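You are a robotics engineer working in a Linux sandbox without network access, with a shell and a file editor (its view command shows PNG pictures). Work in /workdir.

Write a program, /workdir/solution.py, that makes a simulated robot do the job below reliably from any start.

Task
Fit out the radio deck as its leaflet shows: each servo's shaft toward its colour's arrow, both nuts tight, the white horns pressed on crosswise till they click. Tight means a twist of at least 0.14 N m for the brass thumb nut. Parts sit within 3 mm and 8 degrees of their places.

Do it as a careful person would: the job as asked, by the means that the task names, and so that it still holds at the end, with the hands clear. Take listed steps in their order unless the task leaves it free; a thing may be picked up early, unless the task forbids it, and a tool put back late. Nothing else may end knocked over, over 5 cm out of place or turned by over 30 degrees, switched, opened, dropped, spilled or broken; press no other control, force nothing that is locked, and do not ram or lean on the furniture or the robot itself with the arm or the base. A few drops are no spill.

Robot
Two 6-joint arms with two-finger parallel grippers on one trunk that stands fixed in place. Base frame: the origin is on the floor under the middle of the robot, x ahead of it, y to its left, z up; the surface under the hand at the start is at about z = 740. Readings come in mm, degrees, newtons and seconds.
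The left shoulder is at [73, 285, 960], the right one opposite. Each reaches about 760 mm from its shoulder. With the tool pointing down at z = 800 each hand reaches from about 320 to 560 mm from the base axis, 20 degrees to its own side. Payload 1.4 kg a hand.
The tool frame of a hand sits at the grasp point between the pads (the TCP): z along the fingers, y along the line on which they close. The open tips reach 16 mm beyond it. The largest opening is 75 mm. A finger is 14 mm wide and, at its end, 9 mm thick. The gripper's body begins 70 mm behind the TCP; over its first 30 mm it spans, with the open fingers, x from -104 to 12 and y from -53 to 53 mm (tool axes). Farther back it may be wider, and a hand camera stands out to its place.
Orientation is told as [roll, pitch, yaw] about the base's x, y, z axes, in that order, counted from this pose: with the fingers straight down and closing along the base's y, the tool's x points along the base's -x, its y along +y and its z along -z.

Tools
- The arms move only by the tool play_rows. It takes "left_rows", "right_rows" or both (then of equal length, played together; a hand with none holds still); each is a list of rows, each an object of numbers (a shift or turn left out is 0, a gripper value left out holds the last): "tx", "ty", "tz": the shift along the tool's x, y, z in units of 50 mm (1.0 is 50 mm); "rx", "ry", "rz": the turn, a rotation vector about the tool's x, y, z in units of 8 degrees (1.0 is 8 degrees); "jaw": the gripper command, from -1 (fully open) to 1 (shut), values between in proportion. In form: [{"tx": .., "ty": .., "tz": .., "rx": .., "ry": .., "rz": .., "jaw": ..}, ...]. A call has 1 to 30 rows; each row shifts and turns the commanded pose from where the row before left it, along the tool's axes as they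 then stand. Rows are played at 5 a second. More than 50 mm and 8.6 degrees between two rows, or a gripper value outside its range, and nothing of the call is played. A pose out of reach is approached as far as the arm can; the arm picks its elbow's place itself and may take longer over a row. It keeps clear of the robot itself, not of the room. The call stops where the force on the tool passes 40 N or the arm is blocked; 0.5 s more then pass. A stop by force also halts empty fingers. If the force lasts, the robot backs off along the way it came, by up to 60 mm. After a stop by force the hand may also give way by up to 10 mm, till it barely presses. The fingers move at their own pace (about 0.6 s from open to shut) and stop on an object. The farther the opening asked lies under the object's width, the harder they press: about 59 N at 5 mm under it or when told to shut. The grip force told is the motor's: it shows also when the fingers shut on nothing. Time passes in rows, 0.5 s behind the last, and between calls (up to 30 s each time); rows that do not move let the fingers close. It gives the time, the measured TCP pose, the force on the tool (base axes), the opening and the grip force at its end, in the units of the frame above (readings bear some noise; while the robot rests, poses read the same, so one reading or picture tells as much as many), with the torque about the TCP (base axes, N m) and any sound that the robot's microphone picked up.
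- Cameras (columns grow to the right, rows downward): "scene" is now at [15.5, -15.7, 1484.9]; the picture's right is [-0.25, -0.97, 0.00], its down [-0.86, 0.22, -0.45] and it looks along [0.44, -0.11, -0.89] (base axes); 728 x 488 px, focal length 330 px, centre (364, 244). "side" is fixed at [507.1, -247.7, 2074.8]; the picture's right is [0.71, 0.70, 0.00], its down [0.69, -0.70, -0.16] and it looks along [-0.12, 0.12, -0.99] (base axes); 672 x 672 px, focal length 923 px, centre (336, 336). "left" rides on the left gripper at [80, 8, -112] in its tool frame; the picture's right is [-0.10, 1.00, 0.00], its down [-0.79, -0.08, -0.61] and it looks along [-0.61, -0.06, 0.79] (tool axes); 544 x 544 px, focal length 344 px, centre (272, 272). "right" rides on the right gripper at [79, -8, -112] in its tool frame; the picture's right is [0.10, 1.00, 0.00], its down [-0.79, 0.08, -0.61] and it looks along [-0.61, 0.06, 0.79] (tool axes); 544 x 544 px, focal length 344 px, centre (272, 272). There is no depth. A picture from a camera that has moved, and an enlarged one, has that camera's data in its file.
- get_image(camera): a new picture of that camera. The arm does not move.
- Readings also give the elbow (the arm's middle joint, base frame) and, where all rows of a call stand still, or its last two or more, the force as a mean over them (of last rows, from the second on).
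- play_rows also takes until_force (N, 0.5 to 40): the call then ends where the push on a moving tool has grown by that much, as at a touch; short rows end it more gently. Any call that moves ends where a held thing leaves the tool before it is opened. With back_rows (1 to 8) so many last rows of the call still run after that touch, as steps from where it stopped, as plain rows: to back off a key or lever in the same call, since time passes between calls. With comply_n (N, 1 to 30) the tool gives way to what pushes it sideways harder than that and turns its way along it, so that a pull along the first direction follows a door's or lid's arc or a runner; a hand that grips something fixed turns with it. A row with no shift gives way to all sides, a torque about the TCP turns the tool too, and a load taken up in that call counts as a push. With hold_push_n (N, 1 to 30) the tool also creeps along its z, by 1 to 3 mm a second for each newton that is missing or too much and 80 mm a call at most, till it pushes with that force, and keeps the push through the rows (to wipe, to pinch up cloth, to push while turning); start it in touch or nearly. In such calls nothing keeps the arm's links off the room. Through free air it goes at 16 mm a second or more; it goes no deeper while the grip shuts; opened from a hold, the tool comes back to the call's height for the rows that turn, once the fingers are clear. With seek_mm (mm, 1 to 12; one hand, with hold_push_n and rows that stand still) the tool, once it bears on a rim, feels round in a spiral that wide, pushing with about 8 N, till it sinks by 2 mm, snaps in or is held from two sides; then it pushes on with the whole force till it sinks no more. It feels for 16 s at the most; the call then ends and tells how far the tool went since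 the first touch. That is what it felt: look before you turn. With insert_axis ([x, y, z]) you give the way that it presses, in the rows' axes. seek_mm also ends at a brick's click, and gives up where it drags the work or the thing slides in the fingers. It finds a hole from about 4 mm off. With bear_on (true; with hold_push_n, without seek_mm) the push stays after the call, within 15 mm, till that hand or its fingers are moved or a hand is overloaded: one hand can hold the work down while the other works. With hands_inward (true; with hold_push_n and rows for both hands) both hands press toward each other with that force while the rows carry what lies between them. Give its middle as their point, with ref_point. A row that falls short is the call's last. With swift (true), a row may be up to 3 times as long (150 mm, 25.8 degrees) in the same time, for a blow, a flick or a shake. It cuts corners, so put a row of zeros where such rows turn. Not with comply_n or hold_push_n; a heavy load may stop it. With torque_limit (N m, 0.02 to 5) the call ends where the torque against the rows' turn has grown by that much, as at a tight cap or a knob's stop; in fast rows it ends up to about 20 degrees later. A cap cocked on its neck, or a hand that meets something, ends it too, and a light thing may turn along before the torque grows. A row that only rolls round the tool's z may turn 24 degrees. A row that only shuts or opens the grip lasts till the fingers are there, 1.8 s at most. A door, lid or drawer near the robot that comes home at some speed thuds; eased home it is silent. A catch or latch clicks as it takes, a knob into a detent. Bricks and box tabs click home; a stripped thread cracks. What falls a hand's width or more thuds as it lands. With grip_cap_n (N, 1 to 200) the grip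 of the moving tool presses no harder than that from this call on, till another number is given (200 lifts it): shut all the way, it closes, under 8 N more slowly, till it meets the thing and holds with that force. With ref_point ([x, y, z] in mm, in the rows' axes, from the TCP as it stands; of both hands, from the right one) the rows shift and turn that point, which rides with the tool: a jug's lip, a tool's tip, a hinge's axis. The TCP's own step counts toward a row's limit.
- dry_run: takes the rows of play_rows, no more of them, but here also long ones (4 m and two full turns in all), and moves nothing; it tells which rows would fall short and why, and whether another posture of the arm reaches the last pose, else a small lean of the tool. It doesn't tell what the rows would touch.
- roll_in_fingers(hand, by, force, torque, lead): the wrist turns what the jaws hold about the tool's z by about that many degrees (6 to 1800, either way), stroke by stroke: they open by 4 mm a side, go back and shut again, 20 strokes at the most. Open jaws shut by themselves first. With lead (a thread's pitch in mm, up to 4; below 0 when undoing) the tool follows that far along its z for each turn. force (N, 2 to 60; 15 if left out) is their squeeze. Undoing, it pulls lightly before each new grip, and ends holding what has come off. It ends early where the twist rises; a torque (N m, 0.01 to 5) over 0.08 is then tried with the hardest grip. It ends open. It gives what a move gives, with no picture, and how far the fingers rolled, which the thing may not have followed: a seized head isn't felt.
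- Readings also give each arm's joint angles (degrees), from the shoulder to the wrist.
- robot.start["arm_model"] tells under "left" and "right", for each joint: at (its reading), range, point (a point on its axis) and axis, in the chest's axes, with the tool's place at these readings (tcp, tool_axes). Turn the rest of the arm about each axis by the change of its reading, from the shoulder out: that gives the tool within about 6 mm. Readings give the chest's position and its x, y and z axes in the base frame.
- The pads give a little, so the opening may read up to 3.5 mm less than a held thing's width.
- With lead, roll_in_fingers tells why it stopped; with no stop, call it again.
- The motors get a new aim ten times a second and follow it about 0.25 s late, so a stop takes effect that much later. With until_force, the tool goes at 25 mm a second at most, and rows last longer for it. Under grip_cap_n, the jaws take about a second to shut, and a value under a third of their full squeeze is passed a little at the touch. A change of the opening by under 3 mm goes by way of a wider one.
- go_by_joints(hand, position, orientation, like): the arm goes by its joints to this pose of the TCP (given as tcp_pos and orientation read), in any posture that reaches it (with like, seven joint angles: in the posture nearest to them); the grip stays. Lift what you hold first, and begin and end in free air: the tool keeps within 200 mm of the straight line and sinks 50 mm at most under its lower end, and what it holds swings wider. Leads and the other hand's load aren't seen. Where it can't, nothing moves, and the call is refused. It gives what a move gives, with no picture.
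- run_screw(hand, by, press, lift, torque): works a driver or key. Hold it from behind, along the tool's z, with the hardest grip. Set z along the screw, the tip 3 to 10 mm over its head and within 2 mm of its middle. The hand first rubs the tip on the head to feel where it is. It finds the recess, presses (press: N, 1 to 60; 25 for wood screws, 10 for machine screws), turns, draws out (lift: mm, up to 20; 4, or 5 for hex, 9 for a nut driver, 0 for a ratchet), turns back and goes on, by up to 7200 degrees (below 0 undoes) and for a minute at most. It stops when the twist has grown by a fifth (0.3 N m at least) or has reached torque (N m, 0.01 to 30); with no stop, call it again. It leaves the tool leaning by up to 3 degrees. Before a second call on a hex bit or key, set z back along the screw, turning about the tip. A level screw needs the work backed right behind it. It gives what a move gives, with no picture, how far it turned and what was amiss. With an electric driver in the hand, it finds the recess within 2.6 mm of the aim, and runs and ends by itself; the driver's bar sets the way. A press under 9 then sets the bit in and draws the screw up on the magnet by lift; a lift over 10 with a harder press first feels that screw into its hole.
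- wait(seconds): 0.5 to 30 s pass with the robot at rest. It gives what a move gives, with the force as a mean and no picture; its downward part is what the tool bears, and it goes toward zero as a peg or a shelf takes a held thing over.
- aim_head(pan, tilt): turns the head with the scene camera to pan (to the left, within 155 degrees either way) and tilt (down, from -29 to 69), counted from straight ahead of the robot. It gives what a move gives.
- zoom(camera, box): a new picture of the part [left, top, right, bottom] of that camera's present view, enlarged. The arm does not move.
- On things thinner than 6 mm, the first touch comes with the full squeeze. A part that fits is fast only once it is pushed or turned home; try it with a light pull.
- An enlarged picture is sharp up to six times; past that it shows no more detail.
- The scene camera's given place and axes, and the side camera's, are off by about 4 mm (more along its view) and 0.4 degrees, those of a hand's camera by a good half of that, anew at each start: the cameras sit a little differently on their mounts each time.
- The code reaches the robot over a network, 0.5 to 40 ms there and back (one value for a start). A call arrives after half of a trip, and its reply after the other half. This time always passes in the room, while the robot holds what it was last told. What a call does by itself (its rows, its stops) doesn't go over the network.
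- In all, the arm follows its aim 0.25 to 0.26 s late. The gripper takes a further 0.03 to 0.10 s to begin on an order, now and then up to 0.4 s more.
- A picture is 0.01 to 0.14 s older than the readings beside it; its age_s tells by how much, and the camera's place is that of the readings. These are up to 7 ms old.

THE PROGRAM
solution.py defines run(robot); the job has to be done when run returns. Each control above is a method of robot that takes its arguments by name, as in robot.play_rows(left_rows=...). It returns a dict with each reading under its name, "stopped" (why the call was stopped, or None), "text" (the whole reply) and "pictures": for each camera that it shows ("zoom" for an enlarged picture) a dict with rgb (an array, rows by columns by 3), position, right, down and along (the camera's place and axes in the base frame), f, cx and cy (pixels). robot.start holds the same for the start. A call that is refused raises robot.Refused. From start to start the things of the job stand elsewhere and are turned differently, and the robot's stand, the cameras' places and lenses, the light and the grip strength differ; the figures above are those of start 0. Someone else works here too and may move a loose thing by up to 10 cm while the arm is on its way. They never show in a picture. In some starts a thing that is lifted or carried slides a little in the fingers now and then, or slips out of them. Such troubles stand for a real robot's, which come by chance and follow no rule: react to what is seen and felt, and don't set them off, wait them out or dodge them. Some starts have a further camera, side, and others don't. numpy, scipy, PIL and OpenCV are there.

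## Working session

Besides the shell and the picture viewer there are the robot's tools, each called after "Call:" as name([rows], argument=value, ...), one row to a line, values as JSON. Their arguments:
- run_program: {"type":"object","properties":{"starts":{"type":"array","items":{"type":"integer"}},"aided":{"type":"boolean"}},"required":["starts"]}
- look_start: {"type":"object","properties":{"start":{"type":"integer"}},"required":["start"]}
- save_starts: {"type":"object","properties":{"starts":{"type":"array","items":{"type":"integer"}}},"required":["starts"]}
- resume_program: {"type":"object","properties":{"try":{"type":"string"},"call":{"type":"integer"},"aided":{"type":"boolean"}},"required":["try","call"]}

Start 0 reads:
time_s: 0.0
left_tcp_pos: [273.2, 14.3, 968.1]
left_orientation: [-0.1, -0.3, -0.2]
left_ft_force: [-0.5, -0.5, -1.2]
left_wrist_torque: [0.01, 0.03, 0.01]
left_grip_width: 74.9
left_gripper_force: 0.0
left_joint angles: [48.1, 25.0, 0.0, 76.7, 78.1, 90.2, 47.9]
left_elbow: [150.1, 201.9, 1196.3]
right_tcp_pos: [304.4, -252.1, 1016.9]
right_orientation: [0.3, -0.1, -0.1]
right_ft_force: [-0.2, 0.1, 1.3]
right_wrist_torque: [0.0, 0.02, 0.0]
right_grip_width: 75.0
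right_gripper_force: 0.1
right_joint angles: [9.3, 4.7, 0.0, 91.2, 83.9, 89.7, 9.4]
right_elbow: [99.1, -292.6, 1225.8]
chest position: [0.0, 0.1, 960.0]
chest axes: [[1.0, 0.0, 0.0], [0.0, 1.0, 0.0], [0.0, 0.0, 1.0]]
head pan, tilt: [-14.3, 63.2]
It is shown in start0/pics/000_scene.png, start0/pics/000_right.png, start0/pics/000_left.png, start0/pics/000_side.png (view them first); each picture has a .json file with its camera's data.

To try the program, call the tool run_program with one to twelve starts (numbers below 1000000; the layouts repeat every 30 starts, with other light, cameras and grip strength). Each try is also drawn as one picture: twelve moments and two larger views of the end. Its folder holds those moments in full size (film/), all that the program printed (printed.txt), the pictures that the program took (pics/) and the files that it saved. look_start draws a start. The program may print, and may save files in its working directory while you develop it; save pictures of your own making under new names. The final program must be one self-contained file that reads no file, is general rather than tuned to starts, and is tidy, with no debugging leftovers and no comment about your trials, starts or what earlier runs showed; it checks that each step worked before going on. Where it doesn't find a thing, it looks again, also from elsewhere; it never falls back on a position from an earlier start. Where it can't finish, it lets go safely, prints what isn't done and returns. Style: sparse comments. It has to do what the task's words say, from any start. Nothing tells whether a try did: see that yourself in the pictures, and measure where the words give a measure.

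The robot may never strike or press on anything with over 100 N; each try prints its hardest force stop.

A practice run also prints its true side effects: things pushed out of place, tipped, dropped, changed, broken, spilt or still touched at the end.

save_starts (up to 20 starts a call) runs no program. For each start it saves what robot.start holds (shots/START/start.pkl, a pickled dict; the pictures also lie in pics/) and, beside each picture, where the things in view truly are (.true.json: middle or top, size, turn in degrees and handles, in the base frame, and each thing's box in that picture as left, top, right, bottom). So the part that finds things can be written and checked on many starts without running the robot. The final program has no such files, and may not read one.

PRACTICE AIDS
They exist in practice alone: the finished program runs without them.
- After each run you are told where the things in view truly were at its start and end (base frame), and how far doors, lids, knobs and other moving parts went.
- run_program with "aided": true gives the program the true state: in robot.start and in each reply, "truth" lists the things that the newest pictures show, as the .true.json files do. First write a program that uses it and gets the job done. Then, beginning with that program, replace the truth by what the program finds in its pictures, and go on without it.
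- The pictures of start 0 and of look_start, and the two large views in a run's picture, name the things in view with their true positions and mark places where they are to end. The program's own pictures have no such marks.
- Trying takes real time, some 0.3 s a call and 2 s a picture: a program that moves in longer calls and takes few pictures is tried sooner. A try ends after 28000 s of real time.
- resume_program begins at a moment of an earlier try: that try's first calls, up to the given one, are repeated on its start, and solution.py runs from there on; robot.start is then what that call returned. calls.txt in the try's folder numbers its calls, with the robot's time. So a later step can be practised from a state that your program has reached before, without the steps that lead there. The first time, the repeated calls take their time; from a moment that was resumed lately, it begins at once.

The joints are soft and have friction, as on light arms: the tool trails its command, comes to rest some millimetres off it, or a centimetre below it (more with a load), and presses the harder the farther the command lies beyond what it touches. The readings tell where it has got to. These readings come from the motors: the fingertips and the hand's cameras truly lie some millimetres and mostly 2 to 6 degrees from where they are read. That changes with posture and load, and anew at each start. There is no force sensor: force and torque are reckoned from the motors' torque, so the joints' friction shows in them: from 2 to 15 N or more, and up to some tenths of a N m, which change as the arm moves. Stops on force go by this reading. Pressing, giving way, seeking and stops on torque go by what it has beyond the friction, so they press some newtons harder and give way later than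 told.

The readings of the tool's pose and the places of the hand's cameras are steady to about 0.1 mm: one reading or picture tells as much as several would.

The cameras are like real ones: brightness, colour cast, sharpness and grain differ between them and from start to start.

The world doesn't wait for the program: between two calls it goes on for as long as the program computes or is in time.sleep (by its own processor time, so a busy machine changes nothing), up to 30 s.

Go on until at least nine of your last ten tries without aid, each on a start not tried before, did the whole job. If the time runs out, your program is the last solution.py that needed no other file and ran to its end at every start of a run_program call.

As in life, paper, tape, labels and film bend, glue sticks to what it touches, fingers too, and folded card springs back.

```bash
cd /workdir; ls -laR . | head -50; nproc; free -g; python3 -V; cat start0/pics/*.json
```

```text
.:
total 16
drwxr-xr-x  4 agent agent 4096 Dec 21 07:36 .
drwxr-xr-x 22 root  root  4096 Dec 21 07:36 ..
drwxr-xr-x  2 agent agent 4096 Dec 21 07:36 pics
drwxr-xr-x  3 agent agent 4096 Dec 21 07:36 start0

./pics:
total 8
drwxr-xr-x 2 agent agent 4096 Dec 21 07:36 .
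drwxr-xr-x 4 agent agent 4096 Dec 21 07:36 ..

./start0:
total 12
drwxr-xr-x 3 agent agent 4096 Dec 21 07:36 .
drwxr-xr-x 4 agent agent 4096 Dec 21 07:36 ..
drwxr-xr-x 2 agent agent 4096 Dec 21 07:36 pics

./start0/pics:
total 1844
drwxr-xr-x 2 agent agent   4096 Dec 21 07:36 .
drwxr-xr-x 3 agent agent   4096 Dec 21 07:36 ..
-rw-r--r-- 1 agent agent    196 Jan  1  1970 000_left.json
-rw-r--r-- 1 agent agent 369968 Jan  1  1970 000_left.png
-rw-r--r-- 1 agent agent    197 Jan  1  1970 000_right.json
-rw-r--r-- 1 agent agent 384255 Jan  1  1970 000_right.png
-rw-r--r-- 1 agent agent    196 Jan  1  1970 000_scene.json
-rw-r--r-- 1 agent agent 464556 Jan  1  1970 000_scene.png
-rw-r--r-- 1 agent agent    194 Jan  1  1970 000_side.json
-rw-r--r-- 1 agent agent 635139 Jan  1  1970 000_side.png
2
               total        used        free      shared  buff/cache   available
Mem:               3           0           3           0           0           3
Swap:              0           0           0
Python 3.13.15
{"position": [193.5, 22.6, 1080.2], "right": [0.1012, 0.9949, 0.0007], "down": [0.7835, -0.0801, 0.6162], "along": [0.6132, -0.0619, -0.7876], "f": 343.9, "cx": 272.0, "cy": 272.0, "age_s": 0.041}{"position": [224.1, -260.4, 1128.9], "right": [-0.0959, 0.9954, 0.0059], "down": [0.7861, 0.0722, 0.6139], "along": [0.6106, 0.0635, -0.7893], "f": 343.9, "cx": 272.0, "cy": 272.0, "age_s": 0.035}{"position": [15.5, -15.7, 1484.9], "right": [-0.2475, -0.9689, 0.0], "down": [-0.8644, 0.2208, -0.4516], "along": [0.4376, -0.1118, -0.8922], "f": 330.2, "cx": 364.0, "cy": 244.0, "age_s": 0.053}{"position": [507.1, -247.7, 2074.8], "right": [0.7102, 0.704, 0.0], "down": [0.6944, -0.7006, -0.1643], "along": [-0.1156, 0.1167, -0.9864], "f": 923.2, "cx": 336.0, "cy": 336.0, "age_s":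 0.12}
```

View /workdir/start0/pics/000_scene.png

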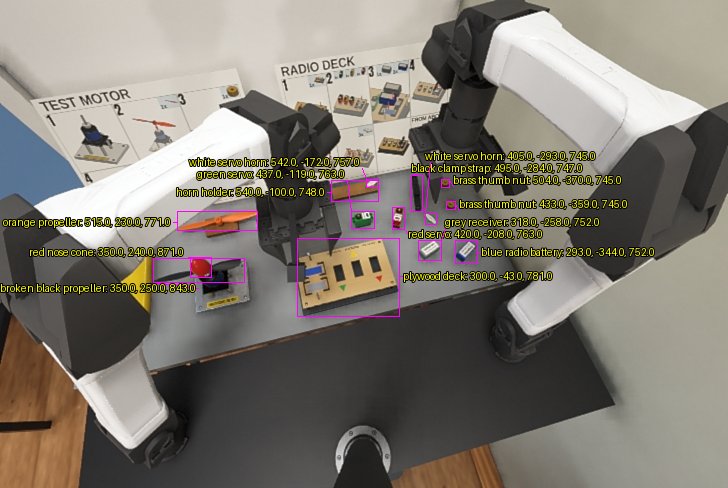

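View /workdir/start0/pics/000_right.png

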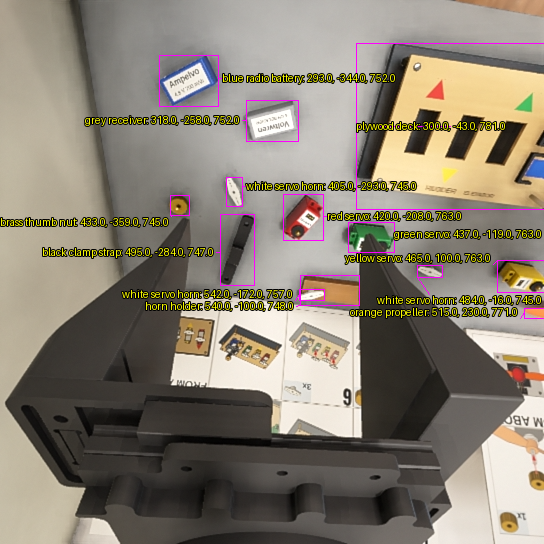

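View /workdir/start0/pics/000_left.png

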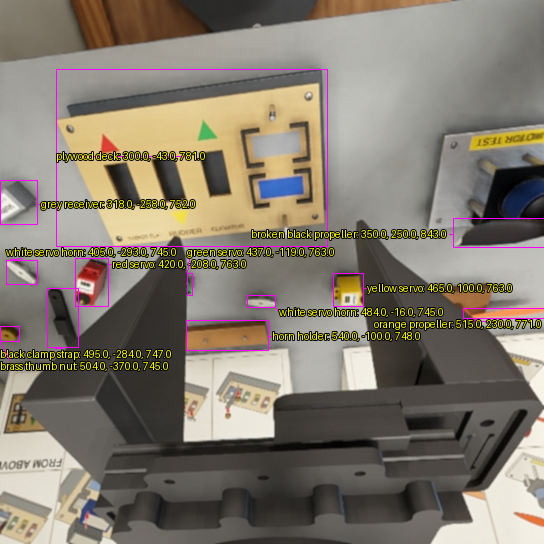

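View /workdir/start0/pics/000_side.png

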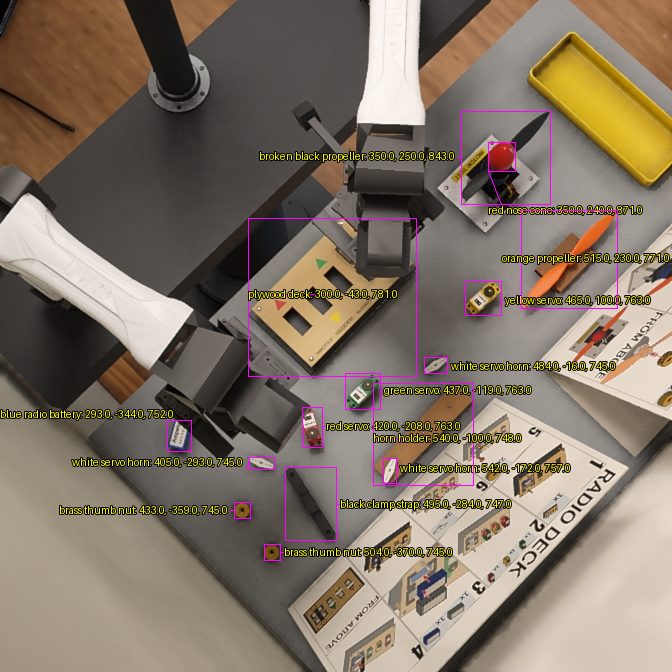

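Call:
save_starts(starts=[0,1,2,3,4,5,6,7,8,9,10,11,12,13,14,15,16,17,18,19])

```text
shots/0: start.pkl, pics/000_scene.true.json, pics/000_right.true.json, pics/000_left.true.json, pics/000_side.true.json
shots/1: start.pkl, pics/000_scene.true.json, pics/000_right.true.json, pics/000_left.true.json, pics/000_side.true.json
shots/2: start.pkl, pics/000_scene.true.json, pics/000_right.true.json, pics/000_left.true.json, pics/000_side.true.json
shots/3: start.pkl, pics/000_scene.true.json, pics/000_right.true.json, pics/000_left.true.json, pics/000_side.true.json
shots/4: start.pkl, pics/000_scene.true.json, pics/000_right.true.json, pics/000_left.true.json, pics/000_side.true.json
shots/5: start.pkl, pics/000_scene.true.json, pics/000_right.true.json, pics/000_left.true.json, pics/000_side.true.json
shots/6: start.pkl, pics/000_scene.true.json, pics/000_right.true.json, pics/000_left.true.json, pics/000_side.true.json
shots/7: start.pkl, pics/000_scene.true.json, pics/000_right.true.json, pics/000_left.true.json, pics/000_side.true.json
shots/8: start.pkl, pics/000_scene.true.json, pics/000_right.true.json, pics/000_left.true.json, pics/000_side.true.json
shots/9: start.pkl, pics/000_scene.true.json, pics/000_right.true.json, pics/000_left.true.json, pics/000_side.true.json
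shots/10: start.pkl, pics/000_scene.true.json, pics/000_right.true.json, pics/000_left.true.json, pics/000_side.true.json
shots/11: start.pkl, pics/000_scene.true.json, pics/000_right.true.json, pics/000_left.true.json, pics/000_side.true.json
shots/12: start.pkl, pics/000_scene.true.json, pics/000_right.true.json, pics/000_left.true.json, pics/000_side.true.json
shots/13: start.pkl, pics/000_scene.true.json, pics/000_right.true.json, pics/000_left.true.json, pics/000_side.true.json
shots/14: start.pkl, pics/000_scene.true.json, pics/000_right.true.json, pics/000_left.true.json, pics/000_side.true.json
shots/15: start.pkl, pics/000_scene.true.json, pics/000_right.true.json, pics/000_left.true.json, pics/000_side.true.json
shots/16: start.pkl, pics/000_scene.true.json, pics/000_right.true.json, pics/000_left.true.json, pics/000_side.true.json
shots/17: start.pkl, pics/000_scene.true.json, pics/000_right.true.json, pics/000_left.true.json, pics/000_side.true.json
shots/18: start.pkl, pics/000_scene.true.json, pics/000_right.true.json, pics/000_left.true.json, pics/000_side.true.json
shots/19: start.pkl, pics/000_scene.true.json, pics/000_right.true.json, pics/000_left.true.json, pics/000_side.true.json
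```

```bash
cd /workdir; ls -R shots | head -40; cat shots/0/pics/*scene*.true.json; python3 -c "
import pickle
d=pickle.load(open('shots/0/start.pkl','rb'))
for k,v in d.items():
    if k!='pictures': print(k,':',v)
print(d['pictures'].keys(), d['pictures']['scene'].keys())
"; pip list 2>/dev/null
```

```text
shots:
0
1
10
11
12
13
14
15
16
17
18
19
2
3
4
5
6
7
8
9

shots/0:
pics
start.pkl

shots/0/pics:
000_left.json
000_left.png
000_left.true.json
000_right.json
000_right.png
000_right.true.json
000_scene.json
000_scene.png
000_scene.true.json
000_side.json
000_side.png
000_side.true.json

{"time_s": 0.0, "things": [{"name": "plywood deck", "centre": [300.0, -43.0, 781.0], "size": [224.0, 130.0, 82.0], "yaw": 91.0, "tilt": 0, "foot_top_z": [740.0, 822.0], "box": [297, 238, 399, 316]}, {"name": "red servo", "centre": [420.0, -208.0, 763.0], "size": [20.0, 54.0, 46.0], "yaw": -118.0, "tilt": 0, "foot_top_z": [740.0, 786.0], "box": [392, 207, 404, 229]}, {"name": "yellow servo", "centre": [465.0, 100.0, 763.0], "size": [20.0, 54.0, 46.0], "yaw": -3.0, "tilt": 0, "foot_top_z": [740.0, 786.0]}, {"name": "green servo", "centre": [437.0, -119.0, 763.0], "size": [20.0, 54.0, 46.0], "yaw": 1.0, "tilt": 0, "foot_top_z": [740.0, 786.0], "box": [351, 211, 374, 228]}, {"name": "blue radio battery", "centre": [293.0, -344.0, 752.0], "size": [48.0, 24.0, 24.0], "yaw": 121.0, "tilt": 0, "foot_top_z": [740.0, 764.0], "box": [455, 240, 477, 263]}, {"name": "grey receiver", "centre": [318.0, -258.0, 752.0], "size": [48.0, 24.0, 24.0], "yaw": -69.0, "tilt": 0, "foot_top_z": [740.0, 764.0], "box": [418, 240, 441, 260]}, {"name": "black clamp strap", "centre": [495.0, -284.0, 747.0], "size": [16.0, 116.0, 14.0], "yaw": -102.0, "tilt": 0, "foot_top_z": [740.0, 754.0], "box": [411, 175, 422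, 211]}, {"name": "white servo horn", "centre": [484.0, -16.0, 745.0], "size": [36.0, 12.0, 10.0], "yaw": 77.0, "tilt": 0, "foot_top_z": [740.0, 749.0]}, {"name": "white servo horn", "centre": [542.0, -172.0, 757.0], "size": [36.0, 12.0, 10.0], "yaw": 113.0, "tilt": 0, "foot_top_z": [752.0, 761.0], "box": [366, 179, 378, 187]}, {"name": "white servo horn", "centre": [405.0, -293.0, 745.0], "size": [36.0, 12.0, 10.0], "yaw": -154.0, "tilt": 0, "foot_top_z": [740.0, 749.0], "box": [425, 213, 436, 224]}, {"name": "brass thumb nut", "centre": [504.0, -370.0, 745.0], "size": [22.0, 21.0, 10.0], "yaw": 162.0, "tilt": 0, "foot_top_z": [740.0, 750.0], "box": [441, 179, 449, 187]}, {"name": "brass thumb nut", "centre": [433.0, -359.0, 745.0], "size": [22.0, 21.0, 10.0], "yaw": 64.0, "tilt": 0, "foot_top_z": [740.0, 750.0], "box": [446, 201, 455, 209]}, {"name": "red nose cone", "centre": [350.0, 240.0, 871.0], "size": [35.0, 33.0, 42.0], "yaw": -90.0, "tilt": 0, "foot_top_z": [850.0, 892.0], "box": [190, 257, 211, 277]}, {"name": "broken black propeller", "centre": [350.0, 250.0, 843.0], "size": [184.0, 19.0, 11.0], "yaw": -90.0, "tilt": 0, "foot_top_z": [838.0, 849.0], "box": [153, 258, 244, 282]}, {"name": "horn holder", "centre": [540.0, -100.0, 748.0], "size": [170.0, 36.0, 17.0], "yaw": -90.0, "tilt": 0, "foot_top_z": [740.0, 757.0], "box": [331, 180, 378, 201]}, {"name": "orange propeller", "centre": [515.0, 230.0, 771.0], "size": [203.0, 19.0, 11.0], "yaw": -90.0, "tilt": 0, "foot_top_z": [766.0, 777.0], "box": [177, 211, 257, 230]}]}stopped : None
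text : time_s: 0.0
left_tcp_pos: [273.2, 14.3, 968.1]
left_orientation: [-0.1, -0.3, -0.2]
left_ft_force: [-0.5, -0.5, -1.2]
left_wrist_torque: [0.01, 0.03, 0.01]
left_grip_width: 74.9
left_gripper_force: 0.0
left_joint angles: [48.1, 25.0, 0.0, 76.7, 78.1, 90.2, 47.9]
left_elbow: [150.1, 201.9, 1196.3]
right_tcp_pos: [304.4, -252.1, 1016.9]
right_orientation: [0.3, -0.1, -0.1]
right_ft_force: [-0.2, 0.1, 1.3]
right_wrist_torque: [0.0, 0.02, 0.0]
right_grip_width: 75.0
right_gripper_force: 0.1
right_joint angles: [9.3, 4.7, 0.0, 91.2, 83.9, 89.7, 9.4]
right_elbow: [99.1, -292.6, 1225.8]
chest position: [0.0, 0.1, 960.0]
chest axes: [[1.0, 0.0, 0.0], [0.0, 1.0, 0.0], [0.0, 0.0, 1.0]]
head pan, tilt: [-14.3, 63.2]
time_s : 0.0
left_tcp_pos : [273.2, 14.3, 968.1]
left_orientation : [-0.1, -0.3, -0.2]
left_ft_force : [-0.5, -0.5, -1.2]
left_wrist_torque : [0.01, 0.03, 0.01]
left_grip_width : 74.9
left_gripper_force : 0.0
left_joint angles : [48.1, 25.0, 0.0, 76.7, 78.1, 90.2, 47.9]
left_elbow : [150.1, 201.9, 1196.3]
right_tcp_pos : [304.4, -252.1, 1016.9]
right_orientation : [0.3, -0.1, -0.1]
right_ft_force : [-0.2, 0.1, 1.3]
right_wrist_torque : [0.0, 0.02, 0.0]
right_grip_width : 75.0
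right_gripper_force : 0.1
right_joint angles : [9.3, 4.7, 0.0, 91.2, 83.9, 89.7, 9.4]
right_elbow : [99.1, -292.6, 1225.8]
chest position : [0.0, 0.1, 960.0]
chest axes : [[1.0, 0.0, 0.0], [0.0, 1.0, 0.0], [0.0, 0.0, 1.0]]
head pan, tilt : [-14.3, 63.2]
arm_model : {'left': {'at': [48.1, 24.96, 0.0, 76.66, 78.13, 90.16, 47.89], 'range': [[-148.0, 173.0], [-88.0, 118.0], [0.0, 0.0], [2.0, 175.0], [-88.0, 88.0], [2.0, 178.0], [-118.0, 118.0]], 'point': [[60.0, 300.0, -40.9], [73.3, 285.1, 0.0], [73.3, 285.1, 0.0], [147.7, 202.2, 239.3], [316.1, 14.6, 248.8], [342.7, -15.1, 174.9], [316.5, 14.3, 139.5]], 'axis': [[0.0, 0.0, -1.0], [0.7443, 0.6678, 0.0], [0.0, 0.0, 0.0], [0.7443, 0.6678, 0.0], [0.7443, 0.6678, 0.0], [0.6678, -0.7443, 0.0044], [-0.0051, 0.0014, 1.0]], 'slides': [False, False, False, False, False, False, False], 'tcp': [273.2, 14.3, 8.2], 'tool_axes': [[-1.0, 0.0037, -0.0051], [0.0037, 1.0, -0.0013], [0.0051, -0.0014, -1.0]]}, 'right': {'at': [9.3, 4.74, 0.0, 91.23, 83.9, 89.75, 9.39], 'range': [[-148.0, 173.0], [-88.0, 118.0], [0.0, 0.0], [2.0, 175.0], [-88.0, 88.0], [2.0, 178.0], [-118.0, 118.0]], 'point': [[60.0, -300.0, -40.9], [79.7, -296.7, 0.0], [79.7, -296.7, 0.0], [101.2, -293.2, 263.1], [347.9, -252.8, 297.3], [387.0, -246.4, 223.4], [348.1, -252.6, 188.0]], 'axis': [[0.0, 0.0, 1.0], [-0.1617, 0.9868, 0.0], [0.0, 0.0, 0.0], [-0.1617, 0.9868, 0.0], [-0.1617, 0.9868, 0.0], [-0.9868, -0.1617, -0.0023], [0.0016, 0.0047, -1.0]], 'slides': [False, False, False, False, False, False, False], 'tcp': [304.3, -252.0, 56.9], 'tool_axes': [[-1.0, 0.0016, -0.0016], [0.0016, 1.0, 0.0047], [0.0016, 0.0047, -1.0]]}}
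dict_keys(['scene', 'right', 'left', 'side']) dict_keys(['position', 'right', 'down', 'along', 'f', 'cx', 'cy', 'age_s', 'rgb'])
```

Call:
save_starts(starts=[20,21,22,23,24,25,26,27,28,29])

```text
shots/20: start.pkl, pics/000_scene.true.json, pics/000_right.true.json, pics/000_left.true.json, pics/000_side.true.json
shots/21: start.pkl, pics/000_scene.true.json, pics/000_right.true.json, pics/000_left.true.json, pics/000_side.true.json
shots/22: start.pkl, pics/000_scene.true.json, pics/000_right.true.json, pics/000_left.true.json, pics/000_side.true.json
shots/23: start.pkl, pics/000_scene.true.json, pics/000_right.true.json, pics/000_left.true.json, pics/000_side.true.json
shots/24: start.pkl, pics/000_scene.true.json, pics/000_right.true.json, pics/000_left.true.json, pics/000_side.true.json
shots/25: start.pkl, pics/000_scene.true.json, pics/000_right.true.json, pics/000_left.true.json, pics/000_side.true.json
shots/26: start.pkl, pics/000_scene.true.json, pics/000_right.true.json, pics/000_left.true.json, pics/000_side.true.json
shots/27: start.pkl, pics/000_scene.true.json, pics/000_right.true.json, pics/000_left.true.json, pics/000_side.true.json
shots/28: start.pkl, pics/000_scene.true.json, pics/000_right.true.json, pics/000_left.true.json, pics/000_side.true.json
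shots/29: start.pkl, pics/000_scene.true.json, pics/000_right.true.json, pics/000_left.true.json, pics/000_side.true.json
```

```bash
cd /workdir; python3 -c "
import pickle,json,glob
import numpy as np
for s in range(30):
    try: d=pickle.load(open(f'shots/{s}/start.pkl','rb'))
    except: continue
    t=json.load(open(f'shots/{s}/pics/000_scene.true.json'))
    print(s,list(d['pictures']),d['left_tcp_pos'],d['right_tcp_pos'],d['chest position'],d['head pan, tilt'], d['pictures']['scene']['position'],d['pictures']['scene']['f'],d['pictures']['left']['f'],d['pictures']['right']['f'], d['pictures']['left']['rgb'].shape, d['pictures']['scene']['rgb'].shape)
    print('   ', '; '.join('%s %d,%d,%d y%d'%(x['name'].split()[0][:3]+x['name'].split()[-1][:4],*x['centre'],x['yaw']) for x in t['things']))
"; python3 -c "import cv2,scipy,numpy;print(cv2.__version__,scipy.__version__,numpy.__version__)"; python3 -c "import torch" ; python3 -c "import mujoco"; which gcc g++ clang; python3 -c "import matplotlib"; python3 -c "import sklearn"; python3 -c "import numba"
```

```text
0 ['scene', 'right', 'left', 'side'] [273.2, 14.3, 968.1] [304.4, -252.1, 1016.9] [0.0, 0.1, 960.0] [-14.3, 63.2] [  15.5  -15.7 1484.9] 330.2 343.9 343.9 (544, 544, 3) (488, 728, 3)
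    plydeck 300,-43,781 y91; redserv 420,-208,763 y-118; yelserv 465,100,763 y-3; greserv 437,-119,763 y1; blubatt 293,-344,752 y121; grerece 318,-258,752 y-69; blastra 495,-284,747 y-102; whihorn 484,-16,745 y77; whihorn 542,-172,757 y113; whihorn 405,-293,745 y-154; branut 504,-370,745 y162; branut 433,-359,745 y64; redcone 350,240,871 y-90; broprop 350,250,843 y-90; horhold 540,-100,748 y-90; oraprop 515,230,771 y-90
1 ['scene', 'right', 'left', 'side'] [272.1, -6.8, 967.9] [303.8, -352.6, 966.4] [0.0, 0.2, 960.0] [-36.6, 54.9] [  12.5  -43.4 1494.7] 332.7 343.9 343.9 (544, 544, 3) (488, 728, 3)
    plydeck 319,-169,781 y-86; redserv 451,-207,763 y32; yelserv 476,-61,763 y78; greserv 429,91,763 y-8; blubatt 273,-376,752 y-85; grerece 547,-354,752 y-57; blastra 493,-274,747 y-88; whihorn 471,9,745 y126; whihorn 429,-145,745 y59; whihorn 319,-339,745 y-70; branut 219,-335,745 y-37; branut 449,-374,745 y65; redcone 350,240,871 y-90; broprop 350,250,843 y-90; horhold 540,-100,748 y-90; oraprop 515,230,771 y-90
4.12.0 1.16.1 2.3.5Traceback (most recent call last):
  File "<string>", line 8, in <module>
    print(s,list(d['pictures']),d['left_tcp_pos'],d['right_tcp_pos'],d['chest position'],d['head pan, tilt'], d['pictures']['scene']['position'],d['pictures']['scene']['f'],d['pictures']['left']['f'],d['pictures']['right']['f'], d['pictures']['left']['rgb'].shape, d['pictures']['scene']['rgb'].shape)
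                                                                                         ~^^^^^^^^^^^^^^^^^^
KeyError: 'head pan, tilt'
Traceback (most recent call last):
  File "<string>", line 1, in <module>
    import torch
ModuleNotFoundError: No module named 'torch'
which: no gcc in (/usr/local/sbin:/usr/local/bin:/usr/sbin:/usr/bin:/sbin:/bin)
which: no g++ in (/usr/local/sbin:/usr/local/bin:/usr/sbin:/usr/bin:/sbin:/bin)
which: no clang in (/usr/local/sbin:/usr/local/bin:/usr/sbin:/usr/bin:/sbin:/bin)
Traceback (most recent call last):
  File "<string>", line 1, in <module>
    import matplotlib
ModuleNotFoundError: No module named 'matplotlib'
Traceback (most recent call last):
  File "<string>", line 1, in <module>
    import sklearn
ModuleNotFoundError: No module named 'sklearn'
Traceback (most recent call last):
  File "<string>", line 1, in <module>
    import numba
ModuleNotFoundError: No module named 'numba'
```

```bash
cd /workdir; python3 -c "
import pickle,json,glob
import numpy as np
for s in range(30):
    d=pickle.load(open(f'shots/{s}/start.pkl','rb'))
    t=json.load(open(f'shots/{s}/pics/000_scene.true.json'))
    print(s,list(d['pictures']),d['left_tcp_pos'],d['right_tcp_pos'],d['chest position'],d.get('head pan, tilt'), d['pictures']['scene']['position'],d['pictures']['scene']['f'],d['pictures']['left']['f'],d['pictures']['right']['f'], d['pictures']['left']['rgb'].shape, d['pictures']['scene']['rgb'].shape)
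    print('   ', '; '.join('%s %d,%d,%d y%d'%(x['name'].split()[0][:3]+x['name'].split()[-1][:4],*x['centre'],x['yaw']) for x in t['things'] if 'prop' not in x['name'] and 'cone' not in x['name']))
"
```

```text
0 ['scene', 'right', 'left', 'side'] [273.2, 14.3, 968.1] [304.4, -252.1, 1016.9] [0.0, 0.1, 960.0] [-14.3, 63.2] [  15.5  -15.7 1484.9] 330.2 343.9 343.9 (544, 544, 3) (488, 728, 3)
    plydeck 300,-43,781 y91; redserv 420,-208,763 y-118; yelserv 465,100,763 y-3; greserv 437,-119,763 y1; blubatt 293,-344,752 y121; grerece 318,-258,752 y-69; blastra 495,-284,747 y-102; whihorn 484,-16,745 y77; whihorn 542,-172,757 y113; whihorn 405,-293,745 y-154; branut 504,-370,745 y162; branut 433,-359,745 y64; horhold 540,-100,748 y-90
1 ['scene', 'right', 'left', 'side'] [272.1, -6.8, 967.9] [303.8, -352.6, 966.4] [0.0, 0.2, 960.0] [-36.6, 54.9] [  12.5  -43.4 1494.7] 332.7 343.9 343.9 (544, 544, 3) (488, 728, 3)
    plydeck 319,-169,781 y-86; redserv 451,-207,763 y32; yelserv 476,-61,763 y78; greserv 429,91,763 y-8; blubatt 273,-376,752 y-85; grerece 547,-354,752 y-57; blastra 493,-274,747 y-88; whihorn 471,9,745 y126; whihorn 429,-145,745 y59; whihorn 319,-339,745 y-70; branut 219,-335,745 y-37; branut 449,-374,745 y65; horhold 540,-100,748 y-90
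2 ['scene', 'right', 'left', 'side'] [273.8, 9.6, 967.3] [270.7, -286.6, 966.6] [-0.0, 0.1, 960.0] None [ 100.2  623.6 1093.5] 670.4 343.9 343.9 (544, 544, 3) (488, 728, 3)
    plydeck 325,-170,781 y-90; redserv 347,59,763 y114; yelserv 338,126,763 y-152; greserv 480,-37,763 y160; blubatt 515,-293,752 y71; grerece 323,-331,752 y-20; blastra 426,-360,747 y169; whihorn 535,92,745 y16; whihorn 454,-200,745 y43; whihorn 390,-20,745 y162; branut 246,-346,745 y-125; branut 446,-140,745 y-19; horhold 540,-100,748 y-90
3 ['scene', 'right', 'left', 'side'] [272.1, 4.8, 967.4] [261.6, -324.1, 998.0] [0.2, 0.2, 960.0] None [  65.3  561.5 1066.8] 670.4 343.9 343.9 (544, 544, 3) (488, 728, 3)
    plydeck 270,-184,781 y-90; redserv 429,-227,763 y-91; yelserv 279,-374,763 y-123; greserv 368,-11,763 y-108; blubatt 190,-377,752 y63; grerece 307,-432,752 y20; blastra 429,-288,747 y-94; whihorn 492,-386,745 y-14; whihorn 493,-433,745 y-101; whihorn 395,-127,745 y-54; branut 419,-371,745 y161; branut 450,-426,745 y-62
4 ['scene', 'right', 'left', 'side'] [270.5, 16.8, 967.2] [308.5, -330.0, 967.4] [-0.2, 0.0, 960.1] None [ 660.9  917.4 1233. ] 670.4 343.9 343.9 (544, 544, 3) (488, 728, 3)
    plydeck 375,-179,781 y88; redserv 583,38,763 y18; yelserv 377,30,763 y-171; greserv 507,-187,763 y31; blubatt 440,-368,752 y25; grerece 566,-410,752 y23; blastra 555,-264,747 y-68; whihorn 498,67,745 y-154; whihorn 556,-268,759 y125; whihorn 578,-343,745 y-113; branut 515,-353,745 y-136; branut 350,-346,745 y71; horhold 590,-100,748 y-90
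5 ['scene', 'right', 'left', 'side'] [269.8, 43.8, 966.9] [337.2, -205.8, 965.9] [-0.1, 0.1, 960.1] None [-110.2  800.4 1144.3] 670.4 343.9 343.9 (544, 544, 3) (488, 728, 3)
    plydeck 410,-172,781 y-97; redserv 602,43,763 y90; yelserv 447,14,763 y155; greserv 536,-45,763 y-170; blubatt 489,-339,752 y-31; grerece 562,-371,752 y-111; blastra 566,-194,747 y-31; whihorn 540,-157,745 y-60; whihorn 639,-315,745 y-34; whihorn 525,43,745 y-139; branut 356,-384,745 y89; branut 510,-407,745 y-71; horhold 640,-100,748 y-90
6 ['scene', 'right', 'left', 'side'] [267.9, 49.2, 966.5] [294.2, -262.8, 1013.5] [-0.1, 0.1, 959.9] None [ 178.5  627.  1057.5] 670.4 343.9 343.9 (544, 544, 3) (488, 728, 3)
    plydeck 425,-170,781 y-90; redserv 462,75,763 y-164; yelserv 498,-14,763 y73; greserv 613,45,763 y137; blubatt 320,-188,752 y-76; grerece 636,-392,752 y-140; blastra 574,-236,747 y-82; whihorn 563,-112,745 y1; whihorn 524,-242,751 y90; whihorn 523,-296,745 y-141; branut 569,-394,745 y29; branut 453,-324,745 y-75
7 ['scene', 'right', 'left', 'side'] [272.0, -21.4, 967.2] [299.6, -326.1, 1024.7] [-0.0, -0.1, 959.9] None [ 337.7 1007.6 1171.6] 670.4 343.9 343.9 (544, 544, 3) (488, 728, 3)
    plydeck 325,-170,781 y-90; redserv 477,-144,763 y-179; yelserv 464,67,763 y-122; greserv 454,-17,763 y-77; blubatt 233,-366,752 y-77; grerece 306,-381,752 y49; blastra 494,-253,747 y-44; whihorn 475,-386,745 y-83; whihorn 405,131,745 y89; whihorn 471,-337,745 y159; branut 231,-270,745 y13; branut 397,-347,745 y40; horhold 540,-100,748 y-90
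8 ['scene', 'right', 'left', 'side'] [268.6, 54.2, 966.6] [314.9, -288.1, 1028.5] [0.1, -0.0, 959.9] None [ 138.4  558.4 1107.4] 670.4 343.9 343.9 (544, 544, 3) (488, 728, 3)
    plydeck 312,-142,781 y-92; redserv 463,-174,763 y-19; yelserv 469,-50,763 y-98; greserv 361,30,763 y-51; blubatt 319,-339,752 y73; grerece 506,-368,752 y89; blastra 495,-239,747 y-100; whihorn 400,-294,745 y-71; whihorn 423,-247,746 y132; whihorn 443,40,745 y-12; branut 448,-314,745 y-11; branut 418,-415,745 y8
9 ['scene', 'right', 'left', 'side'] [269.2, -40.8, 968.4] [299.6, -420.4, 967.3] [0.2, -0.0, 960.2] None [-263.5  278.7 1194.7] 670.4 343.9 343.9 (544, 544, 3) (488, 728, 3)
    plydeck 278,-178,781 y80; redserv 417,-194,763 y-99; yelserv 410,-103,763 y7; greserv 406,-43,763 y105; blubatt 496,-390,752 y-53; grerece 347,-350,752 y5; blastra 445,-310,747 y-87; whihorn 419,-275,745 y25; whihorn 412,-374,745 y-20; whihorn 497,-234,757 y11; branut 410,-421,745 y-117; branut 281,-402,745 y-43; horhold 490,-150,748 y-90
10 ['scene', 'right', 'left', 'side'] [272.7, 20.0, 968.4] [312.9, -240.9, 1026.8] [-0.0, -0.1, 960.0] None [ 331.7  616.9 1199.9] 670.4 343.9 343.9 (544, 544, 3) (488, 728, 3)
    plydeck 323,-80,781 y-99; redserv 261,-307,763 y93; yelserv 408,88,763 y64; greserv 477,-180,763 y-177; blubatt 252,-253,752 y129; grerece 536,-323,752 y-177; blastra 496,-248,747 y-91; whihorn 351,-291,745 y22; whihorn 420,-299,745 y105; whihorn 439,-45,745 y-7; branut 338,-337,745 y-156; branut 430,-364,745 y-88; horhold 540,-100,748 y-90
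11 ['scene', 'right', 'left', 'side'] [268.4, -47.5, 969.0] [287.4, -320.0, 1001.1] [0.1, 0.1, 960.1] None [ 104.1  573.9 1265.7] 670.4 343.9 343.9 (544, 544, 3) (488, 728, 3)
    plydeck 276,-30,781 y-93; redserv 403,33,763 y143; yelserv 377,-263,763 y173; greserv 244,-364,763 y-145; blubatt 348,-343,752 y-32; grerece 329,-458,752 y-33; blastra 235,-243,747 y-113; whihorn 322,-248,745 y-117; whihorn 483,-460,745 y30; whihorn 475,-322,745 y97; branut 390,-199,745 y110; branut 433,-388,745 y163; horhold 490,-150,748 y-90
12 ['scene', 'right', 'left', 'side'] [273.7, 11.4, 967.4] [310.4, -243.4, 966.3] [0.1, 0.0, 959.8] [-12.1, 62.9] [  16.4  -13.3 1485.1] 328.0 343.9 343.9 (544, 544, 3) (488, 728, 3)
    plydeck 308,-176,781 y-81; redserv 437,-297,763 y-166; yelserv 377,69,763 y89; greserv 440,-128,763 y-48; blubatt 538,-383,752 y-9; grerece 316,-391,752 y-168; blastra 501,-228,747 y75; whihorn 381,-9,745 y76; whihorn 479,-307,745 y97; whihorn 454,-10,745 y-66; branut 379,-401,745 y135; branut 521,-308,745 y108; horhold 540,-100,748 y-90
13 ['scene', 'right', 'left', 'side'] [272.4, 26.7, 968.3] [331.6, -214.6, 997.7] [-0.1, -0.0, 960.1] None [ 694.7  920.5 1254.5] 670.4 343.9 343.9 (544, 544, 3) (488, 728, 3)
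    plydeck 442,-78,781 y81; redserv 440,-355,763 y-171; yelserv 598,-248,763 y-71; greserv 525,-246,763 y-127; blubatt 407,-241,752 y27; grerece 371,-313,752 y131; blastra 581,-390,747 y98; whihorn 627,-324,745 y-122; whihorn 544,-333,745 y73; whihorn 517,88,745 y-117; branut 343,-416,745 y-21; branut 330,-245,745 y122; horhold 640,-100,748 y-90
14 ['scene', 'right', 'left', 'side'] [269.8, 43.0, 967.9] [334.7, -334.6, 967.2] [0.0, 0.1, 960.0] None [ 179.   617.2 1136.3] 670.4 343.9 343.9 (544, 544, 3) (488, 728, 3)
    plydeck 348,-33,781 y98; redserv 513,-359,763 y-136; yelserv 516,84,763 y9; greserv 448,-206,763 y-12; blubatt 434,-285,752 y-3; grerece 263,-329,752 y78; blastra 493,-108,747 y-178; whihorn 455,-334,745 y-78; whihorn 464,94,745 y178; whihorn 507,-293,745 y7; branut 504,-248,745 y136; branut 380,-349,745 y-83; horhold 540,-100,748 y-90
15 ['scene', 'right', 'left', 'side'] [273.1, 23.3, 967.4] [354.9, -338.7, 965.7] [-0.1, 0.1, 960.0] None [ 547.8  613.  1147.1] 670.4 343.9 343.9 (544, 544, 3) (488, 728, 3)
    plydeck 307,-152,781 y-98; redserv 431,-153,763 y-94; yelserv 452,-51,763 y-90; greserv 437,-99,763 y-88; blubatt 321,-313,752 y-33; grerece 242,-366,752 y94; blastra 459,-319,747 y-29; whihorn 530,48,745 y78; whihorn 448,17,745 y3; whihorn 344,96,745 y162; branut 474,-407,745 y92; branut 525,-424,745 y165; horhold 540,-100,748 y-90
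16 ['scene', 'right', 'left', 'side'] [271.1, -29.7, 967.8] [254.0, -301.4, 1000.1] [-0.0, -0.1, 960.3] [-18.5, 61.6] [  16.1  -20.8 1486.7] 292.0 343.9 343.9 (544, 544, 3) (488, 728, 3)
    plydeck 318,-162,781 y-83; redserv 434,-139,763 y163; yelserv 354,111,763 y-39; greserv 457,-263,763 y-66; blubatt 296,-404,752 y-96; grerece 371,-397,752 y-128; blastra 549,-278,747 y-178; whihorn 291,54,745 y-43; whihorn 444,12,745 y-175; whihorn 382,-327,745 y-72; branut 319,-322,745 y-49; branut 518,27,745 y-28; horhold 540,-100,748 y-90
17 ['scene', 'right', 'left', 'side'] [268.9, -29.4, 988.4] [273.8, -362.7, 966.4] [-0.0, 0.1, 960.1] None [ 323.6  453.3 1247.5] 606.9 343.9 343.9 (544, 544, 3) (488, 728, 3)
    plydeck 475,-320,781 y-90; redserv 648,-490,763 y145; yelserv 689,-97,763 y-122; greserv 370,-393,763 y-174; blubatt 423,-488,752 y95; grerece 527,-487,752 y127; blastra 480,-69,747 y159; whihorn 614,-226,745 y-87; whihorn 590,-298,745 y-56; whihorn 532,-572,745 y-124; branut 673,-414,745 y-103; branut 600,-404,745 y92
18 ['scene', 'right', 'left', 'side'] [311.6, 363.3, 963.8] [271.1, -286.6, 1009.7] [-0.1, 0.0, 959.9] None [ 614.5  792.4 1261.5] 670.4 343.9 343.9 (544, 544, 3) (488, 728, 3)
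    plydeck 359,-223,781 y-93; redserv 473,21,763 y-2; yelserv 499,-89,763 y95; greserv 408,-23,763 y-119; blubatt 306,-390,752 y27; grerece 546,-433,752 y-151; blastra 517,-305,747 y-56; whihorn 529,-212,745 y-55; whihorn 518,-140,745 y94; whihorn 477,-217,745 y32; branut 465,-408,745 y-97; branut 392,-415,745 y-25
19 ['scene', 'right', 'left', 'side'] [272.8, 24.1, 967.5] [245.6, -308.8, 966.1] [0.1, 0.1, 959.9] None [ 650.7  854.2 1273.9] 670.4 343.9 343.9 (544, 544, 3) (488, 728, 3)
    plydeck 310,-126,781 y-80; redserv 373,-329,763 y-137; yelserv 355,46,763 y48; greserv 452,-119,763 y44; blubatt 271,-354,752 y-120; grerece 510,-362,752 y-130; blastra 446,-221,747 y-5; whihorn 440,15,745 y139; whihorn 459,-43,745 y66; whihorn 511,-280,745 y138; branut 392,-405,745 y99; branut 254,-422,745 y130; horhold 540,-100,748 y-90
20 ['scene', 'right', 'left', 'side'] [272.5, -12.3, 967.8] [274.9, -323.3, 966.3] [-0.1, -0.2, 960.1] None [ 127.1  593.  1197.9] 670.4 343.9 343.9 (544, 544, 3) (488, 728, 3)
    plydeck 264,-187,781 y-90; redserv 352,83,763 y-126; yelserv 375,-2,763 y-73; greserv 225,-351,763 y-80; blubatt 441,-309,752 y48; grerece 427,-57,752 y26; blastra 388,-160,747 y33; whihorn 380,-242,745 y80; whihorn 411,-170,745 y45; whihorn 380,-288,745 y-15; branut 482,-238,745 y174; branut 398,-401,745 y-8; horhold 490,-100,748 y-90
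21 ['scene', 'right', 'left', 'side'] [272.6, -12.3, 968.3] [296.5, -356.9, 967.5] [0.1, 0.2, 960.0] None [ 203.   585.1 1102. ] 670.4 343.9 343.9 (544, 544, 3) (488, 728, 3)
    plydeck 334,-245,781 y-89; redserv 484,-257,763 y-2; yelserv 343,-3,763 y-64; greserv 418,105,763 y-87; blubatt 432,-409,752 y7; grerece 356,-438,752 y-33; blastra 462,-158,747 y37; whihorn 257,-87,745 y6; whihorn 470,-21,745 y-80; whihorn 450,-318,745 y119; branut 283,-463,745 y101; branut 553,-309,745 y-14; horhold 540,-150,748 y-90
22 ['scene', 'right', 'left', 'side'] [271.8, 28.5, 967.3] [323.0, -227.4, 967.0] [0.0, 0.1, 960.0] None [ 260.1  589.9 1123.5] 670.4 343.9 343.9 (544, 544, 3) (488, 728, 3)
    plydeck 382,-83,781 y96; redserv 516,-137,763 y-99; yelserv 465,94,763 y-96; greserv 497,-3,763 y9; blubatt 350,-273,752 y-19; grerece 429,-310,752 y6; blastra 506,-264,747 y-86; whihorn 508,-336,745 y153; whihorn 371,-371,745 y-163; whihorn 493,-227,745 y-2; branut 320,-402,745 y-81; branut 283,-304,745 y58; horhold 590,-100,748 y-90
23 ['scene', 'right', 'left', 'side'] [270.7, -41.3, 967.6] [298.5, -425.7, 966.3] [0.1, -0.0, 960.0] None [-156.4  343.1 1239.3] 670.4 343.9 343.9 (544, 544, 3) (488, 728, 3)
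    plydeck 245,-259,781 y-93; redserv 353,-93,763 y-169; yelserv 375,-386,763 y168; greserv 409,-38,763 y-6; grerece 424,-487,752 y133; blastra 392,-281,747 y101; whihorn 397,-213,745 y70; whihorn 365,-468,745 y100; whihorn 420,-342,745 y-66; branut 248,-406,745 y-21; branut 442,-422,745 y94; horhold 490,-200,748 y-90
24 ['scene', 'right', 'left', 'side'] [273.7, 2.0, 967.3] [251.0, -303.6, 998.6] [-0.0, -0.1, 960.0] None [  56.7  527.1 1151.5] 670.4 343.9 343.9 (544, 544, 3) (488, 728, 3)
    plydeck 303,-168,781 y-80; redserv 364,17,763 y90; yelserv 497,34,763 y84; greserv 440,-171,763 y75; blubatt 363,-353,752 y-110; grerece 498,-341,752 y-72; blastra 511,-233,747 y-78; whihorn 437,-337,745 y137; whihorn 420,-261,745 y-88; whihorn 545,-229,751 y58; branut 346,-408,745 y-178; branut 249,-321,745 y35; horhold 540,-100,748 y-90
25 ['scene', 'right', 'left', 'side'] [313.3, 351.6, 964.2] [257.6, -364.0, 966.5] [0.0, 0.1, 960.0] None [ 475.   869.  1115.7] 670.4 343.9 343.9 (544, 544, 3) (488, 728, 3)
    plydeck 351,-185,781 y-89; redserv 423,-425,763 y-103; yelserv 426,-27,763 y8; greserv 523,-369,763 y42; blubatt 412,-365,752 y-5; grerece 588,-439,752 y-25; blastra 519,-288,747 y-68; whihorn 468,-372,745 y-82; whihorn 530,9,745 y116; whihorn 470,-128,745 y-52; branut 533,-115,745 y135; branut 343,-418,745 y133
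26 ['scene', 'right', 'left', 'side'] [269.2, -49.9, 968.0] [285.4, -406.3, 966.5] [-0.2, 0.0, 959.9] None [ 150.2  512.9 1191.9] 670.4 343.9 343.9 (544, 544, 3) (488, 728, 3)
    plydeck 325,-220,781 y-90; redserv 333,-1,763 y23; yelserv 446,-71,763 y-63; greserv 446,34,763 y129; blubatt 456,-363,752 y-125; grerece 459,-137,752 y-2; blastra 486,-312,747 y-91; whihorn 434,-213,745 y155; whihorn 507,-289,745 y-36; whihorn 329,-394,745 y78; branut 488,-241,745 y5; branut 373,-447,745 y156; horhold 540,-150,748 y-90
27 ['scene', 'right', 'left', 'side'] [273.9, -7.9, 967.7] [233.6, -317.4, 966.3] [-0.1, -0.1, 959.9] None [ 144.6  610.3 1146.1] 670.4 343.9 343.9 (544, 544, 3) (488, 728, 3)
    plydeck 315,-179,781 y-81; redserv 392,80,763 y-47; yelserv 410,-9,763 y-179; greserv 456,-360,763 y-177; blubatt 306,-385,752 y-33; grerece 516,-403,752 y-96; blastra 491,-231,747 y-117; whihorn 447,-153,745 y-70; whihorn 484,-93,745 y103; whihorn 489,-156,745 y-115; branut 369,-364,745 y-51; branut 536,-302,745 y-40; horhold 540,-100,748 y-90
28 ['scene', 'right', 'left', 'side'] [303.1, 390.2, 964.6] [316.3, -237.1, 966.3] [-0.1, -0.2, 960.0] None [ 573.1  891.3 1073.2] 670.4 343.9 343.9 (544, 544, 3) (488, 728, 3)
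    plydeck 404,-158,781 y-100; redserv 379,46,763 y-164; yelserv 584,21,763 y105; greserv 449,8,763 y128; blubatt 353,-388,752 y-51; grerece 527,-152,752 y84; blastra 458,-373,747 y-141; whihorn 540,-258,745 y144; whihorn 615,-287,745 y-75; whihorn 553,-86,745 y-79; branut 644,-375,745 y-139; branut 338,-311,745 y155; horhold 640,-100,748 y-90
29 ['scene', 'right', 'left', 'side'] [269.1, -45.3, 967.5] [265.0, -293.7, 966.6] [-0.1, 0.0, 960.1] [-31.3, 64.5] [   6.9  -32.1 1483.5] 277.5 343.9 343.9 (544, 544, 3) (488, 728, 3)
    plydeck 259,-176,781 y-93; redserv 427,-8,763 y168; yelserv 347,34,763 y-131; greserv 425,-351,763 y66; blubatt 273,-371,752 y5; grerece 344,-354,752 y39; blastra 445,-253,747 y-108; whihorn 500,36,745 y-28; whihorn 496,-240,745 y-37; whihorn 368,-231,745 y-26; branut 226,-326,745 y173; branut 381,-143,745 y132; horhold 490,-100,748 y-90
```

```bash
cd /workdir; mkdir -p tmp; cat > mont.py <<'E'
import sys,cv2,numpy as np
def mont(files,cols,w,out,labels=None):
    ims=[]
    for i,f in enumerate(files):
        im=cv2.imread(f) if isinstance(f,str) else f
        h=int(im.shape[0]*w/im.shape[1]); im=cv2.resize(im,(w,h),interpolation=cv2.INTER_AREA if w<im.shape[1] else cv2.INTER_CUBIC)
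        lab=labels[i] if labels else (f[-28:] if isinstance(f,str) else str(i))
        cv2.putText(im,lab,(3,14),0,0.45,(0,0,0),3);cv2.putText(im,lab,(3,14),0,0.45,(0,255,255),1)
        ims.append(im)
    H=max(i.shape[0] for i in ims)
    rows=(len(ims)+cols-1)//cols
    M=np.zeros((rows*H,cols*w,3),np.uint8)
    for k,im in enumerate(ims):
        r,c=divmod(k,cols); M[r*H:r*H+im.shape[0],c*w:(c+1)*w]=im
    cv2.imwrite(out,M)
if __name__=='__main__':
    mont(sys.argv[4:],int(sys.argv[2]),int(sys.argv[3]),sys.argv[1])
E
python3 mont.py tmp/m1.png 3 600 shots/{1,2,3,4,5,6,9,17,23}/pics/000_scene.png; python3 mont.py tmp/m2.png 3 600 shots/{1,2,4,6,8,17}/pics/000_side.png
```

```text
(no output)
```

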